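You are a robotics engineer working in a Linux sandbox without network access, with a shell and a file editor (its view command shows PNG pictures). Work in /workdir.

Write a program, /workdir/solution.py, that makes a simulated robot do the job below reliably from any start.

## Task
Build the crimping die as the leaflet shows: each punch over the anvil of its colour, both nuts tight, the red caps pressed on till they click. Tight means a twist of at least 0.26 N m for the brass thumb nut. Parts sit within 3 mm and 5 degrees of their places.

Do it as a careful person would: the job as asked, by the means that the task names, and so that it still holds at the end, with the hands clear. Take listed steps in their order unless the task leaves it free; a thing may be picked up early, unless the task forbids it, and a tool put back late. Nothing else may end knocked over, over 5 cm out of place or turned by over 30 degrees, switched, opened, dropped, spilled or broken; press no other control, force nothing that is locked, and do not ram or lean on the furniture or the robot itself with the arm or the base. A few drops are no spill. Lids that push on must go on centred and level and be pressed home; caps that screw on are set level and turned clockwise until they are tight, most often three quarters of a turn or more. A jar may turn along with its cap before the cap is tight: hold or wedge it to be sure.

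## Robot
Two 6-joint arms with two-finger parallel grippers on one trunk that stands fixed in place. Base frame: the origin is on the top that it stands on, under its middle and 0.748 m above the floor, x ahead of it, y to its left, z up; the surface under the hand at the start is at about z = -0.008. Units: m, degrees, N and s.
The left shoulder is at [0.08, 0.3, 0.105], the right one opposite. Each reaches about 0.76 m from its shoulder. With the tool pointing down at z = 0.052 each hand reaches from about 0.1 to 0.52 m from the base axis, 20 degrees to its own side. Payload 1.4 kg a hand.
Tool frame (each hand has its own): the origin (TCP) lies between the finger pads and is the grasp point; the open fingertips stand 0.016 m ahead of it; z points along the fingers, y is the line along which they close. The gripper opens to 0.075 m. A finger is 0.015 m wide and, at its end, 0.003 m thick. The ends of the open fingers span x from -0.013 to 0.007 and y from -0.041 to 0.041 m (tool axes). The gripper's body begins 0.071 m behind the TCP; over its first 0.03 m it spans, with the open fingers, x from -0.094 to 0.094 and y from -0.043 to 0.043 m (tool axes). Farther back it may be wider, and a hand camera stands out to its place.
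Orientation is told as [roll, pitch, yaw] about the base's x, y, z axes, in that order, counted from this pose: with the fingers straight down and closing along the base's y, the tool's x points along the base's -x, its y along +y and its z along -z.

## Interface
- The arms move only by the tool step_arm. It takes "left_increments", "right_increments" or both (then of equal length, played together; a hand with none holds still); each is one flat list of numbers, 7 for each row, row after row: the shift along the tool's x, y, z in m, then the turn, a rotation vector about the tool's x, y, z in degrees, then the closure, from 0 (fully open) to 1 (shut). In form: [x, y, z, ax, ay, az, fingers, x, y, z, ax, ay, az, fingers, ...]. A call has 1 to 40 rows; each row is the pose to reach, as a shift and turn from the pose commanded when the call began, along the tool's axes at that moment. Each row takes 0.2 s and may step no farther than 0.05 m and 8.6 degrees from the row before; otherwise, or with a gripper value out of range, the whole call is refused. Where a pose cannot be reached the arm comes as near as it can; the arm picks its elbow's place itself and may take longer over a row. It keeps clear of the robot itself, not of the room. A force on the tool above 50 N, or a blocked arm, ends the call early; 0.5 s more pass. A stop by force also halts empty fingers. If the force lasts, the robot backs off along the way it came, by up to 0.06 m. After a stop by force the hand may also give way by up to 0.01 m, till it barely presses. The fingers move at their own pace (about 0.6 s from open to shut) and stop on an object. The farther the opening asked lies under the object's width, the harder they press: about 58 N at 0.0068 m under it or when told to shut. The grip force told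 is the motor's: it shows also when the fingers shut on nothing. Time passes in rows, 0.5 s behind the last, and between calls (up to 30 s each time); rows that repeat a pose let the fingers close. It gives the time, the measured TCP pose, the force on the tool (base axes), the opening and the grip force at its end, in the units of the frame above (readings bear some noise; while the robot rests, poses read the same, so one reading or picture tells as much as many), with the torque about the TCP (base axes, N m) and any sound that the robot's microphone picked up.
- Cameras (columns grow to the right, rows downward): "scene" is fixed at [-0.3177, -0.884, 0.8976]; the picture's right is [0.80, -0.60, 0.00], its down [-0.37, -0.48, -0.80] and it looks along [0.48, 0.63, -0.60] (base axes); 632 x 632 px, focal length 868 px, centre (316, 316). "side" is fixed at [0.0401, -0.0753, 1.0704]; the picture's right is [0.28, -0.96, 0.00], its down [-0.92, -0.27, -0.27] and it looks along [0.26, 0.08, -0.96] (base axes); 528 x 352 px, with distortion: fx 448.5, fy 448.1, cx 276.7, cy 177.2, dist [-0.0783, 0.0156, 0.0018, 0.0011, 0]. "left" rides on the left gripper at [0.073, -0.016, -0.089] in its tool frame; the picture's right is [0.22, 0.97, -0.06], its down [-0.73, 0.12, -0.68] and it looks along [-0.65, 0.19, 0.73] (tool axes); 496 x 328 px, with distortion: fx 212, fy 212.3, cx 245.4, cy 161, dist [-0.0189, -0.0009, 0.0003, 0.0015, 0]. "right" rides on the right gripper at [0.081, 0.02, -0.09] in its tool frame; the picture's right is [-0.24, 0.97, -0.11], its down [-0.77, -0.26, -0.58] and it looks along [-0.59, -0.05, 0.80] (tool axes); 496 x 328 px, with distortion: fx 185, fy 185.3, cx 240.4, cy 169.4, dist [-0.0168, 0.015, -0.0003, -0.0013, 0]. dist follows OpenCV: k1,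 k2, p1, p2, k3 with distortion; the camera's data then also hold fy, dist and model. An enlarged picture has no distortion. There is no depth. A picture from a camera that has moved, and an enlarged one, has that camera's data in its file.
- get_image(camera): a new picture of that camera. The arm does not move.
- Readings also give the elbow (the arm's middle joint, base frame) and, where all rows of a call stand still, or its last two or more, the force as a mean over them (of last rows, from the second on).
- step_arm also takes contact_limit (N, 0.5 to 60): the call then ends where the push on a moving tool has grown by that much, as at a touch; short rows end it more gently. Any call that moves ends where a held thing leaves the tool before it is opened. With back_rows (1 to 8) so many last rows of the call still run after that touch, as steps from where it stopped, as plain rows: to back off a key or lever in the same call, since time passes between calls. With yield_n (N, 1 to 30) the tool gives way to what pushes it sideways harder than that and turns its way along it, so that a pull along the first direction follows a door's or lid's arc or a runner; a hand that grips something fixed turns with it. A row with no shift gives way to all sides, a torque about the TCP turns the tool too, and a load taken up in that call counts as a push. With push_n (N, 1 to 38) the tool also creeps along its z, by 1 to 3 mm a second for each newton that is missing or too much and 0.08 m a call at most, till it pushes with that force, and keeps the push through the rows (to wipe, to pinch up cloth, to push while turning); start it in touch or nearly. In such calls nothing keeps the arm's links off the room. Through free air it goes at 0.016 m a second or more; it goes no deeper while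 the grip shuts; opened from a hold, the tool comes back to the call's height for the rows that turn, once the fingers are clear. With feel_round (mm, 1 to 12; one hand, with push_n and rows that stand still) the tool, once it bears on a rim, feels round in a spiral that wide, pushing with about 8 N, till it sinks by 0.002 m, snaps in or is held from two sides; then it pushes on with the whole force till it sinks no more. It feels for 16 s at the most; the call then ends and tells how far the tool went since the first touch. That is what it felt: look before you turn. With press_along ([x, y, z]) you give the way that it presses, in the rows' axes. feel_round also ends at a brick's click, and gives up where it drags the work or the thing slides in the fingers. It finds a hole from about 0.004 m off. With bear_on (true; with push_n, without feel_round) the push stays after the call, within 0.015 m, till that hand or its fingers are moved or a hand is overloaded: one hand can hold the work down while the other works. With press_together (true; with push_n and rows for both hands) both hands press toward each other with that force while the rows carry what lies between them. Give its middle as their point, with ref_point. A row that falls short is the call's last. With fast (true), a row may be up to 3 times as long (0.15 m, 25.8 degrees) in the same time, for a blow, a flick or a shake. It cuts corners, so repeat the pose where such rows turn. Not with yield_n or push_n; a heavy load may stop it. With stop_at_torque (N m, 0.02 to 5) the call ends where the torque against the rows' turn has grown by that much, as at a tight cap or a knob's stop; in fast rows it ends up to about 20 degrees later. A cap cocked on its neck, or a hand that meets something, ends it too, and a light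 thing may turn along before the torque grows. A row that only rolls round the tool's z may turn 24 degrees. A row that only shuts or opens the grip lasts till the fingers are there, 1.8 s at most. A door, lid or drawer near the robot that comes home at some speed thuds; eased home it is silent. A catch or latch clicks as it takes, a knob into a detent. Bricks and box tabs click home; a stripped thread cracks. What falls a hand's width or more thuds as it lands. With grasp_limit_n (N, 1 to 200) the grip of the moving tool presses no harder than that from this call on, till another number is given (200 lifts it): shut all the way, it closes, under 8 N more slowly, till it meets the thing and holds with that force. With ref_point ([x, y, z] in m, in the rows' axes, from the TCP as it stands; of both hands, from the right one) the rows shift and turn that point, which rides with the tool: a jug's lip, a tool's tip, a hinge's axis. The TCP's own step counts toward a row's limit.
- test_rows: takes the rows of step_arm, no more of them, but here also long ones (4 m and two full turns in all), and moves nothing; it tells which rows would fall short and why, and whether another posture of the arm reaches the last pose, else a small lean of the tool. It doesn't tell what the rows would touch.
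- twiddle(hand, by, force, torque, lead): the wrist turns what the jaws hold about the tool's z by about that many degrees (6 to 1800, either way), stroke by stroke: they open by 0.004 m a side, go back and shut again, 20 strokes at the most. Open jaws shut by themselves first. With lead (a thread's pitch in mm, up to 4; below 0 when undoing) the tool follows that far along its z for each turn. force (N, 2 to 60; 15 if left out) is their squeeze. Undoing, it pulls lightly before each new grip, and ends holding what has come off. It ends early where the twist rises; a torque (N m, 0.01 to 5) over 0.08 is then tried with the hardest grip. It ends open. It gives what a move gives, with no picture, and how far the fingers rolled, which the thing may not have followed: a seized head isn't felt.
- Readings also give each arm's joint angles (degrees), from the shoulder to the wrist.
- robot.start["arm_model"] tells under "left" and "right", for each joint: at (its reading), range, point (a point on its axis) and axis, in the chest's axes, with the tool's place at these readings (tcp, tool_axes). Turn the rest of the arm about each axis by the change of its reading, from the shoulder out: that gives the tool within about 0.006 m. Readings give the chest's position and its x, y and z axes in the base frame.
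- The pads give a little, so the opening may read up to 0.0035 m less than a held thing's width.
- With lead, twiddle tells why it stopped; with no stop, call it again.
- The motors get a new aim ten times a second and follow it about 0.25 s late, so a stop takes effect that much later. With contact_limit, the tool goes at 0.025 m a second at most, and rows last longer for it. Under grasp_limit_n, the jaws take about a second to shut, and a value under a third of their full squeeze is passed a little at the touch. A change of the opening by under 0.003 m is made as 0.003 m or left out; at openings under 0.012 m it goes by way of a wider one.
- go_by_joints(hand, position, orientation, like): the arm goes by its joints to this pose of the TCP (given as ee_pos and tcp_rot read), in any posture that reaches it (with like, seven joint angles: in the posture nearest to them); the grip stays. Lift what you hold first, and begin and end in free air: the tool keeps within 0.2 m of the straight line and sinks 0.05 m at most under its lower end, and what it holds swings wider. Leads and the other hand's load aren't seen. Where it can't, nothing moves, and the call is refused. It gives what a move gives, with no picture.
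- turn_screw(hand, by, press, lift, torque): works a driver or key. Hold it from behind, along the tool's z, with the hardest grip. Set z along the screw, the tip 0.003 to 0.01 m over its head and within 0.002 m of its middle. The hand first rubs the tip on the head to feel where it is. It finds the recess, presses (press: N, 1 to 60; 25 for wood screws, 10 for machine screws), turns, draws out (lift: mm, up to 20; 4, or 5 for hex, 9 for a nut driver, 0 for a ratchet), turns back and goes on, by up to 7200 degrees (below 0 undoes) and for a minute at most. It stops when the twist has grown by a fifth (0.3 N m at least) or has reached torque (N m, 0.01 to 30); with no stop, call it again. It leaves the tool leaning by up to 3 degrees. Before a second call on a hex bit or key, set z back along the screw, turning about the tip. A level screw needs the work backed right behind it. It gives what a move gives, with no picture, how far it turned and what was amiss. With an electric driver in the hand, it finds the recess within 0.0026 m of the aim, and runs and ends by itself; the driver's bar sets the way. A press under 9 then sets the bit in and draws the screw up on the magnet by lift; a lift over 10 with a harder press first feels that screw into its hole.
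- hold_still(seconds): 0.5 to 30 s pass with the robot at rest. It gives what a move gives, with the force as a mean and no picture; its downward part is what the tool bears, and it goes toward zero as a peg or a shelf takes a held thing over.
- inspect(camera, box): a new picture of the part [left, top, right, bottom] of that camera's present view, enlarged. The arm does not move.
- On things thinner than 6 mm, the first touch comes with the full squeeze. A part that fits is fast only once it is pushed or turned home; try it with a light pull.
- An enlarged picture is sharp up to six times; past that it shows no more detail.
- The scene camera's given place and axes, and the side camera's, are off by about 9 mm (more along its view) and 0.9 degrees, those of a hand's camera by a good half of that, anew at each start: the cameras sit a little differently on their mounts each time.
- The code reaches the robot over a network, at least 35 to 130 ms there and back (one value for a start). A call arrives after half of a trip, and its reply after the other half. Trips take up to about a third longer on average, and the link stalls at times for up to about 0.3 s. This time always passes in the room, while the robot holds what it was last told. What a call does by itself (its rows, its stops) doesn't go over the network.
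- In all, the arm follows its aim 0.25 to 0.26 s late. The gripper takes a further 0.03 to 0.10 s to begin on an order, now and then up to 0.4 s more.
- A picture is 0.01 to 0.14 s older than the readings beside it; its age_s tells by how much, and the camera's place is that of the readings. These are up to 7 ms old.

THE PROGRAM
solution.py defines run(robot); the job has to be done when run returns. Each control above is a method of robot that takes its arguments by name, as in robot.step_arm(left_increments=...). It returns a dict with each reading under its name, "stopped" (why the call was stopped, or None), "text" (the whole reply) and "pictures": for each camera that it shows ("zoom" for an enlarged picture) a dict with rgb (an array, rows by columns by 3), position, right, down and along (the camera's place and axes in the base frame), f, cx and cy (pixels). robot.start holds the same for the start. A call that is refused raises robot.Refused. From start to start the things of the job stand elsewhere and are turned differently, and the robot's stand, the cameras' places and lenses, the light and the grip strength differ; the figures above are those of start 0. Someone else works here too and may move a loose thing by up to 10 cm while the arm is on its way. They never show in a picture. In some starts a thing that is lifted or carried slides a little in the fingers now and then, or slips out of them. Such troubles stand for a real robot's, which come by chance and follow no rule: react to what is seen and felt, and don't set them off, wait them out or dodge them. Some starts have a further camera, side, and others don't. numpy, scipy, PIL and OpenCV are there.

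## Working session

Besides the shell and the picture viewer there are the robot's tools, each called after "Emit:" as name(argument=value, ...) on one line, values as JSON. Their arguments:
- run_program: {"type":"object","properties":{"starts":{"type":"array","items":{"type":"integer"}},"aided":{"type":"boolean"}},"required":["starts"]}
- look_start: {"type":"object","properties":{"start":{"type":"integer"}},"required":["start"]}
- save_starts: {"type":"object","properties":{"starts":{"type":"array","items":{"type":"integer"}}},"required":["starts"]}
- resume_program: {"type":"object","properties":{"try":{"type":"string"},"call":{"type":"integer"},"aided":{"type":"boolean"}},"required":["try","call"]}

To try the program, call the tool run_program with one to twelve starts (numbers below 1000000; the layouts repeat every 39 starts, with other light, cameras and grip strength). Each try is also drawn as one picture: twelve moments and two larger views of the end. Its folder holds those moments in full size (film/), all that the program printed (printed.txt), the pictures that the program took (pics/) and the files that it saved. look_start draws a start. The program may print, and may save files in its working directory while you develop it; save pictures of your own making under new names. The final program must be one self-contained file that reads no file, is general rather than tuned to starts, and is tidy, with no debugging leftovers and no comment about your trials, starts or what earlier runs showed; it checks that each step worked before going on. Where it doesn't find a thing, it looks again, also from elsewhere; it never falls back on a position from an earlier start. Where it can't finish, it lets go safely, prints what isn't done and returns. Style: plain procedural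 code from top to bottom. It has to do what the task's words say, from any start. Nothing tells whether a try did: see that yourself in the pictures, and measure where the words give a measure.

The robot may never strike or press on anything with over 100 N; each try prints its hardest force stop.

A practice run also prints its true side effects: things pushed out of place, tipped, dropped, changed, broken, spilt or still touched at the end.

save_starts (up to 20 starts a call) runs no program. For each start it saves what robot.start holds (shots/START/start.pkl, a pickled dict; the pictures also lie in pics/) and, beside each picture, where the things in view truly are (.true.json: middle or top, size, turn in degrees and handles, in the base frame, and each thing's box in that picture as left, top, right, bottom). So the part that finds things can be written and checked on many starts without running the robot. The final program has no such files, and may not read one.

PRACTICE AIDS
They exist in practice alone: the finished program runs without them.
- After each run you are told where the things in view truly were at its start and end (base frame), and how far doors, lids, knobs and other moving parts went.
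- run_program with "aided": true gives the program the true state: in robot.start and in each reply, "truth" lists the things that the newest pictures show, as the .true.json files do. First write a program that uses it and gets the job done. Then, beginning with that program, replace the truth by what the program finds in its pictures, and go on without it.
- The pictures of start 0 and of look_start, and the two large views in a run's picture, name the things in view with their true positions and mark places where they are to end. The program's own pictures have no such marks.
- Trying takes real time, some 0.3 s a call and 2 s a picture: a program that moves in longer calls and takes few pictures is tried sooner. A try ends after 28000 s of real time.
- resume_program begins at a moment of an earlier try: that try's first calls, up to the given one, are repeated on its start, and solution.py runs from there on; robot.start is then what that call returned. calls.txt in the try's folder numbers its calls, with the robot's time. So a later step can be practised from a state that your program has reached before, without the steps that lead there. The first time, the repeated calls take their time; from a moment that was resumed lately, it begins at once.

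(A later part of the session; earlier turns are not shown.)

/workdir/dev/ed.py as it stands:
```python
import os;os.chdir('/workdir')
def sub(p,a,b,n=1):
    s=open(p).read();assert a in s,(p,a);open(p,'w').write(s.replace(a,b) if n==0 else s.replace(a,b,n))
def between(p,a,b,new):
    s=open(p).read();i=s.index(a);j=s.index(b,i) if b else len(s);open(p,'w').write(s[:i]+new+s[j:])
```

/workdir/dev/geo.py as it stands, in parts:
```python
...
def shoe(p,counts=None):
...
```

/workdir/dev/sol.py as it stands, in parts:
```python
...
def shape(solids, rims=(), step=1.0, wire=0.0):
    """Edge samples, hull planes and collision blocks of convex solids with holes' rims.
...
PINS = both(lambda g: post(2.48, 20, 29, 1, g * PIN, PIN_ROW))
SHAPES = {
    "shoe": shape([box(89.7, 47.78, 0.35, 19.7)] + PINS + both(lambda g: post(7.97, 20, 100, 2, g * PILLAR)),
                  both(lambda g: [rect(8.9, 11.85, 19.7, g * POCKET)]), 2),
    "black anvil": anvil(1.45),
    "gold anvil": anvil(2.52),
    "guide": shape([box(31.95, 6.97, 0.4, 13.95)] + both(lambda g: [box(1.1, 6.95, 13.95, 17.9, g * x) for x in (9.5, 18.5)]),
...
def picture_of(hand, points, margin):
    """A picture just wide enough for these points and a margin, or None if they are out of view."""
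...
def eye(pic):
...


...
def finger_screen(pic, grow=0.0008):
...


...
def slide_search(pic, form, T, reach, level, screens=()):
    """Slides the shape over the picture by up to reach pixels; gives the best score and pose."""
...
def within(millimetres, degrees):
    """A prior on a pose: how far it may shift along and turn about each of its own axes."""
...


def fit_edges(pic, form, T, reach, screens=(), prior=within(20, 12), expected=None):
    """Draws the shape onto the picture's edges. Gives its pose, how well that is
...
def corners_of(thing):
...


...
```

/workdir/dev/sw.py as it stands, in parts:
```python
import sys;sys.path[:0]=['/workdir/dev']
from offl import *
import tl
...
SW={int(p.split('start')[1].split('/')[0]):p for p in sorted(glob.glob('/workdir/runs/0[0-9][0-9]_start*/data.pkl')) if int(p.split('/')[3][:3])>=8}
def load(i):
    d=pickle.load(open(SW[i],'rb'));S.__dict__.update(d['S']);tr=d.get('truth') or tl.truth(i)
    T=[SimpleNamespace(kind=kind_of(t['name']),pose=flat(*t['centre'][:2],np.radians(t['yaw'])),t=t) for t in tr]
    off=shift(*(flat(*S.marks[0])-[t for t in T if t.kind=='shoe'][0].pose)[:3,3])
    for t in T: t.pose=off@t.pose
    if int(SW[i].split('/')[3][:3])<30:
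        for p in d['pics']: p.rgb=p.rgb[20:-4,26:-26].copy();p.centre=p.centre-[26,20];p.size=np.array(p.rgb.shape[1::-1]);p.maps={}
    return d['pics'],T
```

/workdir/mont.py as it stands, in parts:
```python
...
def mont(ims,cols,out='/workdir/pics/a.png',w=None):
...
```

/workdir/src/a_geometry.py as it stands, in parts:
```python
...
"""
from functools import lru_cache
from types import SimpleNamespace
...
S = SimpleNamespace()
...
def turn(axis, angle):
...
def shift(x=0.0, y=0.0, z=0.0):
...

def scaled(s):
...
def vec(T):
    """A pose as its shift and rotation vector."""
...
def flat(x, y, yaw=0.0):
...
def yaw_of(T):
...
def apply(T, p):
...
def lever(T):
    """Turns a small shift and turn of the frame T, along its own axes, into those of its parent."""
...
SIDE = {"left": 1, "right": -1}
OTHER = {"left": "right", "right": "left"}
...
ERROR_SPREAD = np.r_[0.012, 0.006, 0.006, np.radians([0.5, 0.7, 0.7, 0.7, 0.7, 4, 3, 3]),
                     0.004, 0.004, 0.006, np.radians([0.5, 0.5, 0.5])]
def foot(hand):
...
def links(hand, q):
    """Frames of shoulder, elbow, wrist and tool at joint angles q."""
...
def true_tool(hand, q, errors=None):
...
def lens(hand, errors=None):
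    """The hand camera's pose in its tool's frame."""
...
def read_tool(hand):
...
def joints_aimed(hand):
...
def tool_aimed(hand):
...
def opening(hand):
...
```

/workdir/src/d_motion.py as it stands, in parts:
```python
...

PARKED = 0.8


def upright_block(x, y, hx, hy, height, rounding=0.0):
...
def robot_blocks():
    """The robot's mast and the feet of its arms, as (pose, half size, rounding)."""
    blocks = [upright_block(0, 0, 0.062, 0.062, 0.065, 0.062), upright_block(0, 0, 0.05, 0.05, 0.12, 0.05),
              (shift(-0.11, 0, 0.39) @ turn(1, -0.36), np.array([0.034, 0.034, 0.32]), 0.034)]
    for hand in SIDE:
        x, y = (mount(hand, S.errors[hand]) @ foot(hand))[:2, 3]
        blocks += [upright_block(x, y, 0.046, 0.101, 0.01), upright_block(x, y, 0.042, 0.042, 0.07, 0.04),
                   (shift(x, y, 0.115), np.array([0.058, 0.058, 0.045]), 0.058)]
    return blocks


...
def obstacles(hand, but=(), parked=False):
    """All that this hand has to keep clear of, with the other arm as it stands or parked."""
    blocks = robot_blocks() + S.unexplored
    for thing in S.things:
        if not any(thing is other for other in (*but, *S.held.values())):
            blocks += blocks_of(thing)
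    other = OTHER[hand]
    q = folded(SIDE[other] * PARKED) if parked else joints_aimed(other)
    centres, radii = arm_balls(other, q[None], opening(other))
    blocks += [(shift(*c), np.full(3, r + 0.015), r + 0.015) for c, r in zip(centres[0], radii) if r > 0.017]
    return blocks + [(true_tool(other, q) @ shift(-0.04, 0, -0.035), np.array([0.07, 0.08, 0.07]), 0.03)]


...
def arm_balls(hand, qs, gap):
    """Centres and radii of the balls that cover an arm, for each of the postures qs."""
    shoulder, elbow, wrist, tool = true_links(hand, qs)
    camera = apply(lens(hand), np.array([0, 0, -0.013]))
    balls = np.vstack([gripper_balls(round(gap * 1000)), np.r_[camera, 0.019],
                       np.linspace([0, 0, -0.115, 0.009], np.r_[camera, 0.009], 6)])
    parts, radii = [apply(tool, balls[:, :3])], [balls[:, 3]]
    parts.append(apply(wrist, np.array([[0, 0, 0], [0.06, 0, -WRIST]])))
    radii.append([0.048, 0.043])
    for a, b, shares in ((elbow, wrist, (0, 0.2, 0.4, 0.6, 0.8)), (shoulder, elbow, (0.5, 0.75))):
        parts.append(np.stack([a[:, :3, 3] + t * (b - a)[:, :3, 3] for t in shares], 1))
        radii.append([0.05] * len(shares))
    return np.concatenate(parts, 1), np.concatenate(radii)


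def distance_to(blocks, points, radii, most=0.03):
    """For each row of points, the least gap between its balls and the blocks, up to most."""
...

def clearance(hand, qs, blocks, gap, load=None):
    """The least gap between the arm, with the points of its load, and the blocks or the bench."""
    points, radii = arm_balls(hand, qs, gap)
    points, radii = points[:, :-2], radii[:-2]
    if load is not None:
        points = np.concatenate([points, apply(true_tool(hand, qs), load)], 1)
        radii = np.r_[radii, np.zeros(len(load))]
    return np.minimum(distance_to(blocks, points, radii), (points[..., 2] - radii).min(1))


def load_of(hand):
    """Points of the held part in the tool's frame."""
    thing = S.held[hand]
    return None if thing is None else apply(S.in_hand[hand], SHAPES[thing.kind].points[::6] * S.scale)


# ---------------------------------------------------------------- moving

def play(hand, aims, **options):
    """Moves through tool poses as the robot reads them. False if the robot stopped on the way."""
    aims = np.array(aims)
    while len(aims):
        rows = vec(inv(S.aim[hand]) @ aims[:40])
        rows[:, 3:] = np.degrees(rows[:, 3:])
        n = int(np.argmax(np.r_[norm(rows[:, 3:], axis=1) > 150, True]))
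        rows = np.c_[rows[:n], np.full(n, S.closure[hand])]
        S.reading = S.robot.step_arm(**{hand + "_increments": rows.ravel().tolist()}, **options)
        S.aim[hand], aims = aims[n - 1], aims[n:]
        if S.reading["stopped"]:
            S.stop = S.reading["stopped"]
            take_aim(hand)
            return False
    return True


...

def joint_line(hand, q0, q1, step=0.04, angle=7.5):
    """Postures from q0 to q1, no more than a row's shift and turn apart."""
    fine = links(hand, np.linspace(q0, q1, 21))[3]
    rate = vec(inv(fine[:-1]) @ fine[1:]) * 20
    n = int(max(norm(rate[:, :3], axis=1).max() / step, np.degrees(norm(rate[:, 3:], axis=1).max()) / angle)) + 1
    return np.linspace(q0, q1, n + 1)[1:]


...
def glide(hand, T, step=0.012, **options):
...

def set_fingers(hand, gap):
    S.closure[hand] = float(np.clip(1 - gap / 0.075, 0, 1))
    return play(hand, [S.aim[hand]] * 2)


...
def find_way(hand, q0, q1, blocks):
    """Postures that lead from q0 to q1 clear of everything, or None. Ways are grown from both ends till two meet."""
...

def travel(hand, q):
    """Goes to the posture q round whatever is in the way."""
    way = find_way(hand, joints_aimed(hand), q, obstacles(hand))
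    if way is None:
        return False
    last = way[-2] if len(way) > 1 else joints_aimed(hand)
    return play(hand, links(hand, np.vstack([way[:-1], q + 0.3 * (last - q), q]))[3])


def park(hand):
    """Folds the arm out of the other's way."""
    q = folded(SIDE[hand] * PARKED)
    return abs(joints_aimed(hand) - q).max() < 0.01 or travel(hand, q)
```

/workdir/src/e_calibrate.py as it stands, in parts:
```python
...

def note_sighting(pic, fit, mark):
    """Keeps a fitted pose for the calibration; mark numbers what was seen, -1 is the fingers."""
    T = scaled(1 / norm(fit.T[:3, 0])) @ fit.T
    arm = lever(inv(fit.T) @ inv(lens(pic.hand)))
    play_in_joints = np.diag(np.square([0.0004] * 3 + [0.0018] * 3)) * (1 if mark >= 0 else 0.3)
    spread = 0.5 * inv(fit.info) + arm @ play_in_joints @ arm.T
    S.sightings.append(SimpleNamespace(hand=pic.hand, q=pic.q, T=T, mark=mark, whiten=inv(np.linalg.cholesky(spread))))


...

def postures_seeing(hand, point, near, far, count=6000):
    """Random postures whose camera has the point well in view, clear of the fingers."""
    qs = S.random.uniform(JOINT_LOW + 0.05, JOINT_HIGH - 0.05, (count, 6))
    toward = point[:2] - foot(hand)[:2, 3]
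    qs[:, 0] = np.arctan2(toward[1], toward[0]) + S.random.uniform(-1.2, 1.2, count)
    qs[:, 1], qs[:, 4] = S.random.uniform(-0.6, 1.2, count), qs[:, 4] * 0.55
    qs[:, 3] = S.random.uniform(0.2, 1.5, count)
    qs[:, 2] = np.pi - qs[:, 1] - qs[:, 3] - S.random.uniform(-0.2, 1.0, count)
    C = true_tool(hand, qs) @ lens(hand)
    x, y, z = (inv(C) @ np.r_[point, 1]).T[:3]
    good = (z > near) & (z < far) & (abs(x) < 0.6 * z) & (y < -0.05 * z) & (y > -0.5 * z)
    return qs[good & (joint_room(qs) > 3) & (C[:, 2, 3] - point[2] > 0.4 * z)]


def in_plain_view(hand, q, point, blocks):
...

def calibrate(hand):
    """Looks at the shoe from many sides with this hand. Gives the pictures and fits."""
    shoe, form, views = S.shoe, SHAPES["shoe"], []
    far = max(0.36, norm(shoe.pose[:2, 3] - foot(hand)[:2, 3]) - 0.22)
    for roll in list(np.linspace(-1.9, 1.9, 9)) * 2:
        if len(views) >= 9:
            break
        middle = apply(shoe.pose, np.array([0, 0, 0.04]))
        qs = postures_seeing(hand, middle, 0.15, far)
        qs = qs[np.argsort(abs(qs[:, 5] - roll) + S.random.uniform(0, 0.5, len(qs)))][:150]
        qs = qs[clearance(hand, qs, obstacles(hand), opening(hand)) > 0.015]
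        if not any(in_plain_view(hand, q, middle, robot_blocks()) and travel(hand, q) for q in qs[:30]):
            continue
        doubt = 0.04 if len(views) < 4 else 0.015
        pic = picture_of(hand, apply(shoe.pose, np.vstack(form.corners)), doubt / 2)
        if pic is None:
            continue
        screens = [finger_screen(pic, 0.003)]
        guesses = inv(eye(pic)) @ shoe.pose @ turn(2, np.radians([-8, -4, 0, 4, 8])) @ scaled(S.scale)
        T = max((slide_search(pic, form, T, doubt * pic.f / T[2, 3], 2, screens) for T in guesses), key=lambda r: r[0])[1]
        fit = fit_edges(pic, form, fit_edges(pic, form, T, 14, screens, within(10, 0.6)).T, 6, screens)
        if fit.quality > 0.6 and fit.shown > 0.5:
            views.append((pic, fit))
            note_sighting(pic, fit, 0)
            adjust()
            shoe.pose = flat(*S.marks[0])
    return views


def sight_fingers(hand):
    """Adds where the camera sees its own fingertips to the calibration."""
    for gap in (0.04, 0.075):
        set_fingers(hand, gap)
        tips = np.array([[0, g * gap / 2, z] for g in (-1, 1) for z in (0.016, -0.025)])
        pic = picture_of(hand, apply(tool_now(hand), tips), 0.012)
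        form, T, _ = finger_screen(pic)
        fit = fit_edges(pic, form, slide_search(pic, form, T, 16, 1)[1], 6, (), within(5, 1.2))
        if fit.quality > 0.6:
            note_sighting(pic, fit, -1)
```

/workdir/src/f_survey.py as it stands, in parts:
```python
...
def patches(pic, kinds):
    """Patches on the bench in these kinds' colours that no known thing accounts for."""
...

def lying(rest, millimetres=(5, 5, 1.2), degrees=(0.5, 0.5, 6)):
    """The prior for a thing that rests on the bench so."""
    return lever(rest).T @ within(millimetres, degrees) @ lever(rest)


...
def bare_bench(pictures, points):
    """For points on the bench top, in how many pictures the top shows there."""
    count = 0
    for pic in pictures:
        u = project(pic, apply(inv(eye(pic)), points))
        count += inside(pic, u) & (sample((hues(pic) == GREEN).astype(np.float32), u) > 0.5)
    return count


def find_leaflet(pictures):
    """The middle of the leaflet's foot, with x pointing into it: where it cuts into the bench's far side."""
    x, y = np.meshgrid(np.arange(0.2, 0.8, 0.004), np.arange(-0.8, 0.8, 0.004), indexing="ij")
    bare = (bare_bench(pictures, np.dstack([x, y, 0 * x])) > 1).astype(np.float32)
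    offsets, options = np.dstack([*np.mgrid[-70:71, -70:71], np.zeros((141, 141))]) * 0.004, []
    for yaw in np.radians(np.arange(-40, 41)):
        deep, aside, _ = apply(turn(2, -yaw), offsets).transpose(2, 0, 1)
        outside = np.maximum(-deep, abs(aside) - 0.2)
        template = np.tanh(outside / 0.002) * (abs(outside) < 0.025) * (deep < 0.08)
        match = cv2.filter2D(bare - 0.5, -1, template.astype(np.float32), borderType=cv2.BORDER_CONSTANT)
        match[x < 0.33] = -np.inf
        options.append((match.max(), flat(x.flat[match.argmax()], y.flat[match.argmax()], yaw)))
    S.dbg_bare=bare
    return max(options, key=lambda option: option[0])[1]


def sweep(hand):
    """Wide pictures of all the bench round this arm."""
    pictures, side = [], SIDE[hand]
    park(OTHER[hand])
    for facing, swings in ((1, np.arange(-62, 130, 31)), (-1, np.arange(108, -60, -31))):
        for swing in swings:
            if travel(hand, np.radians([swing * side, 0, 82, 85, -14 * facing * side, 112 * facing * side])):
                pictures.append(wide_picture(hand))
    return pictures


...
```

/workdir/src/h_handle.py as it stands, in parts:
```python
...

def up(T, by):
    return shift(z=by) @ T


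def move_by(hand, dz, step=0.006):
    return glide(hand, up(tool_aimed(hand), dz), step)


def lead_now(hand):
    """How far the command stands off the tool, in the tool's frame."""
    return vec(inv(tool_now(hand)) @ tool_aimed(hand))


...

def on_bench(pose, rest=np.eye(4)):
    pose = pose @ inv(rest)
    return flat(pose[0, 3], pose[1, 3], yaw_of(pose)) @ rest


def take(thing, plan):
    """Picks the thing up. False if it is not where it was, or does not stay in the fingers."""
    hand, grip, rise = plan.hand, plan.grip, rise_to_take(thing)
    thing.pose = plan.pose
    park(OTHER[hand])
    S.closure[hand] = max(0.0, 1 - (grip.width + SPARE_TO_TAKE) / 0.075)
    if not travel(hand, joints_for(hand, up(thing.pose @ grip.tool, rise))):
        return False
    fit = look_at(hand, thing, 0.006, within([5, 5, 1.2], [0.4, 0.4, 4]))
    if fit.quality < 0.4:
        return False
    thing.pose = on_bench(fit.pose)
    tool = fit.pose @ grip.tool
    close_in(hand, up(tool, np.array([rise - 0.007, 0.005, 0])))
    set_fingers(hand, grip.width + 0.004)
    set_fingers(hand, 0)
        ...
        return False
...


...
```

```bash
cd /workdir && cp -r src /tmp/src_bak && cat > /tmp/e.py <<'E'
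import sys;sys.path[:0]=['/workdir/dev']
from ed import *
sub('src/a_geometry.py','from functools import lru_cache','import re\nfrom functools import lru_cache')
p='src/d_motion.py'
sub(p,'''        blocks += [upright_block(x, y, 0.046, 0.101, 0.01), upright_block(x, y, 0.042, 0.042, 0.07, 0.04),
                   (shift(x, y, 0.115), np.array([0.058, 0.058, 0.045]), 0.058)]''','''        blocks += [upright_block(x, y, 0.046, 0.101, 0.01), upright_block(x, y, 0.042, 0.102, 0.072, 0.01),
                   (shift(x, y, 0.112), np.array([0.068, 0.068, 0.04]), 0.068)]''')
sub(p,'blocks = robot_blocks() + S.unexplored','blocks = robot_blocks() + S.room')
between(p,'def clearance(','def load_of','''def clearance(hand, qs, blocks, gap, load=None):
    """The least gap between the arm, with the points of its load, and the blocks, the bench or its own upper arm."""
    points, radii = arm_balls(hand, qs, gap)
    to_itself = norm(points[:, -48:-10, None] - points[:, None, -4:], axis=3).min(2) - radii[-48:-10] - 0.042
    points, radii = points[:, :-3], radii[:-3]
    if load is not None:
        points = np.concatenate([points, apply(true_tool(hand, qs), load)], 1)
        radii = np.r_[radii, np.zeros(len(load))]
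    return np.min([distance_to(blocks, points, radii), (points[..., 2] - radii).min(1), to_itself.min(1)], 0)


def admitted(hand, qs):
    """Whether the robot's own guard lets the arm take these postures. Those it doesn't are barred from plans."""
    points, radii = arm_balls(hand, qs, 0.075)
    if distance_to(robot_blocks(), points[:, :-3], radii[:-3]).min() >= 0.03 or not park(OTHER[hand]):
        return True
    rows = rows_to(hand, links(hand, np.vstack([np.linspace(joints_aimed(hand), qs[0], 8), qs]))[3])
    text = S.robot.test_rows(**{hand + "_increments": rows.ravel().tolist()})["text"]
    short = [int(row) - 9 for row in re.findall(r"\\d+", text.split("(")[0]) if int(row) > 8]
    S.barred[hand] += list(qs[short])
    return not short


''')
sub(p,'(elbow, wrist, (0, 0.2, 0.4, 0.6, 0.8)), (shoulder, elbow, (0.5, 0.75))','(wrist, elbow, (0.2, 0.4, 0.6, 0.8, 1)), (shoulder, elbow, (0.75, 0.52, 0.3))')
between(p,'def play(','def joint_line','''def rows_to(hand, aims):
    rows = vec(inv(S.aim[hand]) @ aims)
    return np.c_[rows[:, :3], np.degrees(rows[:, 3:]), np.full(len(rows), S.closure[hand])]


def play(hand, aims, **options):
    """Moves through tool poses as the robot reads them. False if the robot stopped on the way."""
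    aims = np.array(aims)
    while len(aims):
        rows = rows_to(hand, aims[:40])
        n = int(np.argmax(np.r_[norm(rows[:, 3:6], axis=1) > 150, True]))
        S.reading = S.robot.step_arm(**{hand + "_increments": rows[:n].ravel().tolist()}, **options)
        S.aim[hand], aims = aims[n - 1], aims[n:]
        if S.reading["stopped"] or "out of reach" in S.reading["text"]:
            take_aim(hand)
            return False
    return True


def take_aim(hand):
    """Makes the pose where the tool stands the commanded one."""
    S.aim[hand] = read_tool(hand)
    try:
        S.reading = S.robot.go_by_joints(hand=hand, position=list(S.reading[hand + "_ee_pos"]),
                                         orientation=list(S.reading[hand + "_tcp_rot"]))
        S.adrift.discard(hand)
    except S.robot.Refused:
        S.adrift.add(hand)


''')
sub(p,'def set_fingers(','''def up(T, by):
    return shift(z=by) @ T


def move_by(hand, dz, step=0.006):
    return glide(hand, up(tool_aimed(hand), dz), step)


def set_fingers(''')
between(p,'def travel(','def park','''def travel(hand, q):
    """Goes to the posture q round whatever is in the way, and over all that may lie about on the bench."""
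    way = find_way(hand, joints_aimed(hand), q, obstacles(hand) + [upright_block(0, 0, 2, 2, S.litter_height)])
    if way is None:
        return False
    last = way[-2] if len(way) > 1 else joints_aimed(hand)
    arrived = play(hand, links(hand, np.vstack([way[:-1], q + 0.3 * (last - q), q]))[3])
    if arrived and hand in S.adrift:
        take_aim(hand)
        return play(hand, links(hand, joint_line(hand, joints_aimed(hand), q))[3])
    return arrived


''')
sub(p,'return abs(joints_aimed(hand) - q).max() < 0.01 or travel(hand, q)','return abs(joints_aimed(hand) - q).max() < 0.01 or any(travel(hand, q) for _ in range(3))')
sub(p,'PARKED = 0.8\n','PARKED = 0.8\nOVER_PARTS, OVER_ALL = 0.036, 0.11\n')
between('src/h_handle.py','def up(','def lead_now','')

p='src/e_calibrate.py'
between(p,'def note_sighting','def postures_seeing','''def note_sighting(pic, fit, of_shoe=True):
    """Keeps a fitted pose of the shoe, or of the fingers, for the calibration."""
    T = scaled(1 / norm(fit.T[:3, 0])) @ fit.T
    arm = lever(inv(fit.T) @ inv(lens(pic.hand)))
    play_in_joints = np.diag(np.square([0.0004] * 3 + [0.0018] * 3)) * (1 if of_shoe else 0.3)
    spread = 0.5 * inv(fit.info) + arm @ play_in_joints @ arm.T
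    S.sightings.append((pic.hand, pic.q, T, of_shoe, inv(np.linalg.cholesky(spread))))


def adjust():
    """Fits the arms' errors, the parts' scale and the shoe's place to all sightings. Gives how far each is off."""
    hands, qs, seen, of_shoe, whiten = (np.array(column) for column in zip(*S.sightings))
    n, unseen = len(ERROR_SPREAD), inv(seen)

    def misses(x):
        expected = np.empty_like(seen)
        for k, hand in enumerate(SIDE):
            mine, errors = hands == hand, x[k * n:k * n + n]
            T = inv(true_tool(hand, qs[mine], errors)) @ flat(*x[-3:])
            T[~of_shoe[mine]] = np.eye(4)
            expected[mine] = inv(lens(hand, errors)) @ T
        expected[of_shoe, :3, 3] /= 1 + x[2 * n]
        return (whiten @ vec(unseen @ expected)[..., None])[..., 0]

    x = np.r_[S.errors["left"], S.errors["right"], S.scale - 1, S.shoe.pose[:2, 3], yaw_of(S.shoe.pose)]
    stiffness = np.r_[1 / np.r_[ERROR_SPREAD, ERROR_SPREAD, 0.05] ** 2, 0, 0, 0]
    for tolerance in (300, 60, 20, 8, 4, 4):
        r = misses(x)
        J = np.array([(misses(x + nudge) - r).ravel() for nudge in 1e-6 * np.eye(len(x))]).T / 1e-6
        w = np.repeat(1 / (1 + (r ** 2).sum(1) / tolerance ** 2), 6)
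        x = x - np.linalg.solve((J.T * w) @ J + np.diag(stiffness + 1), (J.T * w) @ r.ravel() + stiffness * x)
    S.errors = {"left": x[:n], "right": x[n:2 * n]}
    S.scale, S.shoe.pose = 1 + x[2 * n], flat(*x[-3:])
    return norm(misses(x), axis=1)


''')
between(p,'def calibrate(','def sight_fingers','''def go_to_see(hand, point, qs):
    """Takes the first of these postures that is free and has the point in plain view."""
    qs = qs[:150]
    if not (len(qs) and park(OTHER[hand])):
        return False
    qs = qs[clearance(hand, qs, obstacles(hand) + [upright_block(0, 0, 2, 2, OVER_ALL)], opening(hand), load_of(hand)) > 0.015]
    return any(in_plain_view(hand, q, point, robot_blocks()[:3]) and travel(hand, q) for q in qs[:30])


def fit_shoe(pic, pose, doubt):
    """Fits the shoe in one picture from a rough pose."""
    form, screens = SHAPES["shoe"], [finger_screen(pic, 0.003)]
    starts = inv(eye(pic)) @ pose @ turn(2, np.radians([-8, -4, 0, 4, 8])) @ scaled(S.scale)
    T = max((slide_search(pic, form, T, doubt * pic.f / max(T[2, 3], 0.1), 2, screens) for T in starts), key=lambda r: r[0])[1]
    fit = fit_edges(pic, form, fit_edges(pic, form, T, 14, screens, within(10, 0.6)).T, 6, screens)
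    fit.pose, fit.pic = eye(pic) @ fit.T @ scaled(1 / S.scale), pic
    fit.good = fit.quality > 0.6 and fit.shown > 0.5
    return fit


def sight_shoe(hand, rolls):
    """Looks at the shoe from a new side with each of these rolls of the wrist. Gives the fits."""
    fits, missed = [], 0
    far = max(0.36, norm(S.shoe.pose[:2, 3] - foot(hand)[:2, 3]) - 0.22)
    for roll in list(rolls) * 3:
        middle = apply(S.shoe.pose, np.array([0, 0, 0.04]))
        qs = postures_seeing(hand, middle, 0.15, far)
        if go_to_see(hand, middle, qs[np.argsort(abs(qs[:, 5] - roll) + S.random.uniform(0, 0.5, len(qs)))]):
            doubt = 0.04 if sum(sighting[0] == hand for sighting in S.sightings) < 6 else 0.015
            pic = picture_of(hand, corners_of(S.shoe), doubt / 2)
            fit = pic and fit_shoe(pic, S.shoe.pose, doubt)
            missed = 0 if fit and fit.good else missed + 1
            if not missed:
                fits.append(fit)
                note_sighting(pic, fit)
                adjust()
        if len(fits) == len(rolls) or missed == 3:
            break
    return fits


''')
sub(p,'note_sighting(pic, fit, -1)\n','''note_sighting(pic, fit, False)


def face_pins(fits):
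    """Turns the shoe round if its pins show better on its other side."""
    scores = []
    for pose in (S.shoe.pose, S.shoe.pose @ turn(2, np.pi)):
        Ts = [fit.T @ turn(2, np.pi * (fit.pose[:3, 0] @ pose[:3, 0] < 0)) for fit in fits]
        scores.append(sum(slide_search(fit.pic, shape(PINS), T, 1, 0, [finger_screen(fit.pic)])[0] for fit, T in zip(fits, Ts)))
    S.dbg_pins=scores
    if scores[1] > scores[0]:
        S.shoe.pose = S.shoe.pose @ turn(2, np.pi)


def calibrate(first_fits):
    """Finds both arms' errors from many views of the shoe. False if they disagree, as when it is moved meanwhile."""
    S.shoe.pose, S.sightings = on_bench(first_fits[0].pose), []
    for fit in first_fits:
        flip = turn(2, np.pi * (fit.pose[:3, 0] @ S.shoe.pose[:3, 0] < 0))
        note_sighting(fit.pic, SimpleNamespace(T=fit.T @ flip, info=lever(flip).T @ fit.info @ lever(flip)))
    adjust()
    fits, rolls = [], np.linspace(-1.9, 1.9, 9)
    for hand, some in (("right", rolls[::2]), ("left", rolls), ("right", rolls[1::2])):
        new = sight_shoe(hand, some)
        if len(new) < 0.7 * len(some):
            return False
        fits += new
    for hand in SIDE:
        park(hand)
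        sight_fingers(hand)
    misses = S.dbg_miss = adjust()
    face_pins(fits)
    return (misses > 8).sum() < 3
''')

p='src/f_survey.py'
sub(p,"def lying(","""def on_bench(pose, rest=np.eye(4)):
    pose = pose @ inv(rest)
    return flat(pose[0, 3], pose[1, 3], yaw_of(pose)) @ rest


def lying(""")
between('src/h_handle.py','def on_bench','def take(','')
between(p,'def find_leaflet','def sweep','''def find_room(pictures, margin):
    """Blocks for the leaflet and the wall behind it, from the notch that it cuts into the bench's far side."""
    x, y = np.meshgrid(np.arange(0.2, 0.8, 0.004), np.arange(-0.8, 0.8, 0.004), indexing="ij")
    bare = bare_bench(pictures, np.dstack([x, y, 0 * x])).astype(np.float32)
    offsets, options = np.dstack([*np.mgrid[-70:71, -70:71], np.zeros((141, 141))]) * 0.004, []
    for yaw in np.radians(np.arange(-30, 31)):
        deep, aside, _ = apply(turn(2, -yaw), offsets).transpose(2, 0, 1)
        for half in np.arange(0.17, 0.245, 0.01):
            outside = np.maximum(-deep, abs(aside) - half)
            notch = (np.tanh(outside / 0.002) * (abs(outside) < 0.025) * (deep < 0.05)).astype(np.float32)
            match = cv2.filter2D(bare - 0.5, -1, notch / abs(notch).sum(), borderType=cv2.BORDER_CONSTANT) * (x > 0.33)
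            options.append((match.max(), flat(x.flat[match.argmax()], y.flat[match.argmax()], yaw), half))
    _, pose, half = max(options, key=lambda option: option[0])
    S.dbg_bare=bare,pose,half
    return [(pose @ turn(1, np.radians(-54)) @ shift(0.8 * half, 0, -0.1), np.array([0.8 * half, half + 0.008, 0.1]) + margin, 0.0),
            (pose @ shift(0.66), np.array([0.5 + margin, 2, 2]), 0.0)]


def shoe_fits(pictures):
    """The fits of the shoe in all pictures that show it at the same place, best first."""
    fits = [fit_shoe(pic, flat(*patch.at, patch.yaw), 0.025) for pic in pictures for patch in patches(pic, ["shoe"])
            if 0.065 < patch.sides[0] < 0.2 and 0.13 < patch.sides[1] < 0.3]
    fits = sorted((fit for fit in fits if fit.good), key=lambda fit: -fit.quality * fit.shown)
    return [fit for fit in fits if norm((fit.pose - fits[0].pose)[:2, 3]) < 0.07]


''')
sub(p,'''"""For points on the bench top, in how many pictures the top shows there."""''','''"""Which of these points of the bench top are seen to be bare."""''')
sub(p,"    return count\n","    return count > 1\n")
E
python3 /tmp/e.py; python3 build.py; sed -i 's/off=shift(\*(flat(\*S.marks\[0\])/off=shift(*((flat(*d["S"]["marks"][0]) if "marks" in d["S"] else S.shoe.pose)/' dev/sw.py; cat > dev/leaf.py <<'E'
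import sys,time;sys.path[:0]=['/workdir/dev']
from sw import *
ims=[]
for i in SW:
    pics,T=load(i);find_room(pics,0);bare,P,w=S.dbg_bare
    im=cv2.cvtColor((bare*200).astype(np.uint8),cv2.COLOR_GRAY2BGR)
    S.errors={h:np.zeros(17) for h in SIDE};S.scale=1;S.things=[]
    for p in pics: p.maps={}
    find_room(pics,0);_,Q,w2=S.dbg_bare
    for A,w,col in ((P,w,(0,0,255)),(Q,w2,(255,0,0))):
        c=apply(A,np.array([[0,-w,0],[0,w,0],[.18,w,0],[.18,-w,0]]));cv2.polylines(im,[np.round((c[:,1::-1]-[-.8,.2])/.004).astype(np.int32)],True,col)
    ims.append(im[::-1,::-1].copy())
    t0=time.time();F=shoe_fits(pics);sh=[t for t in T if t.kind=='shoe'][0]
    print(i,'%.1f'%(time.time()-t0),' '.join('%s%.2f/%d'%(f.pic.hand[0],f.quality,1000*norm((f.pose-sh.pose)[:2,3])) for f in F))
mont(ims,3)
E
python3 dev/leaf.py
```

```text
0 0.9 r0.88/22 l0.87/28 r0.86/22 r0.83/18 l0.83/28 r0.92/27
11 0.8 r0.85/18 r0.81/33 l0.80/27 l0.81/28
17 0.6 r0.87/23
9 0.6 r0.89/19 r0.81/4 r0.87/16 r0.95/1 r0.84/9 r0.82/24
1 0.7 l0.84/23 l0.83/29 l0.93/21
2 0.6 l0.90/29 l0.76/32
3 0.9 r0.89/24 r0.88/30 r0.83/34
4 0.8 l0.89/21 r0.85/10 l0.84/18 r0.86/11 l0.80/25 r0.69/16 r0.68/19
5 0.6 l0.88/9 l0.90/7 l0.94/12 l0.93/6
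6 0.7 l0.89/2 l0.86/13 l0.77/13 l0.90/11 l0.77/5 r0.80/19
7 1.1 l0.87/14 l0.88/15 l0.89/13 r0.92/11 l0.88/17
8 0.8 r0.92/29 l0.90/16 l0.85/20 r0.88/34
```

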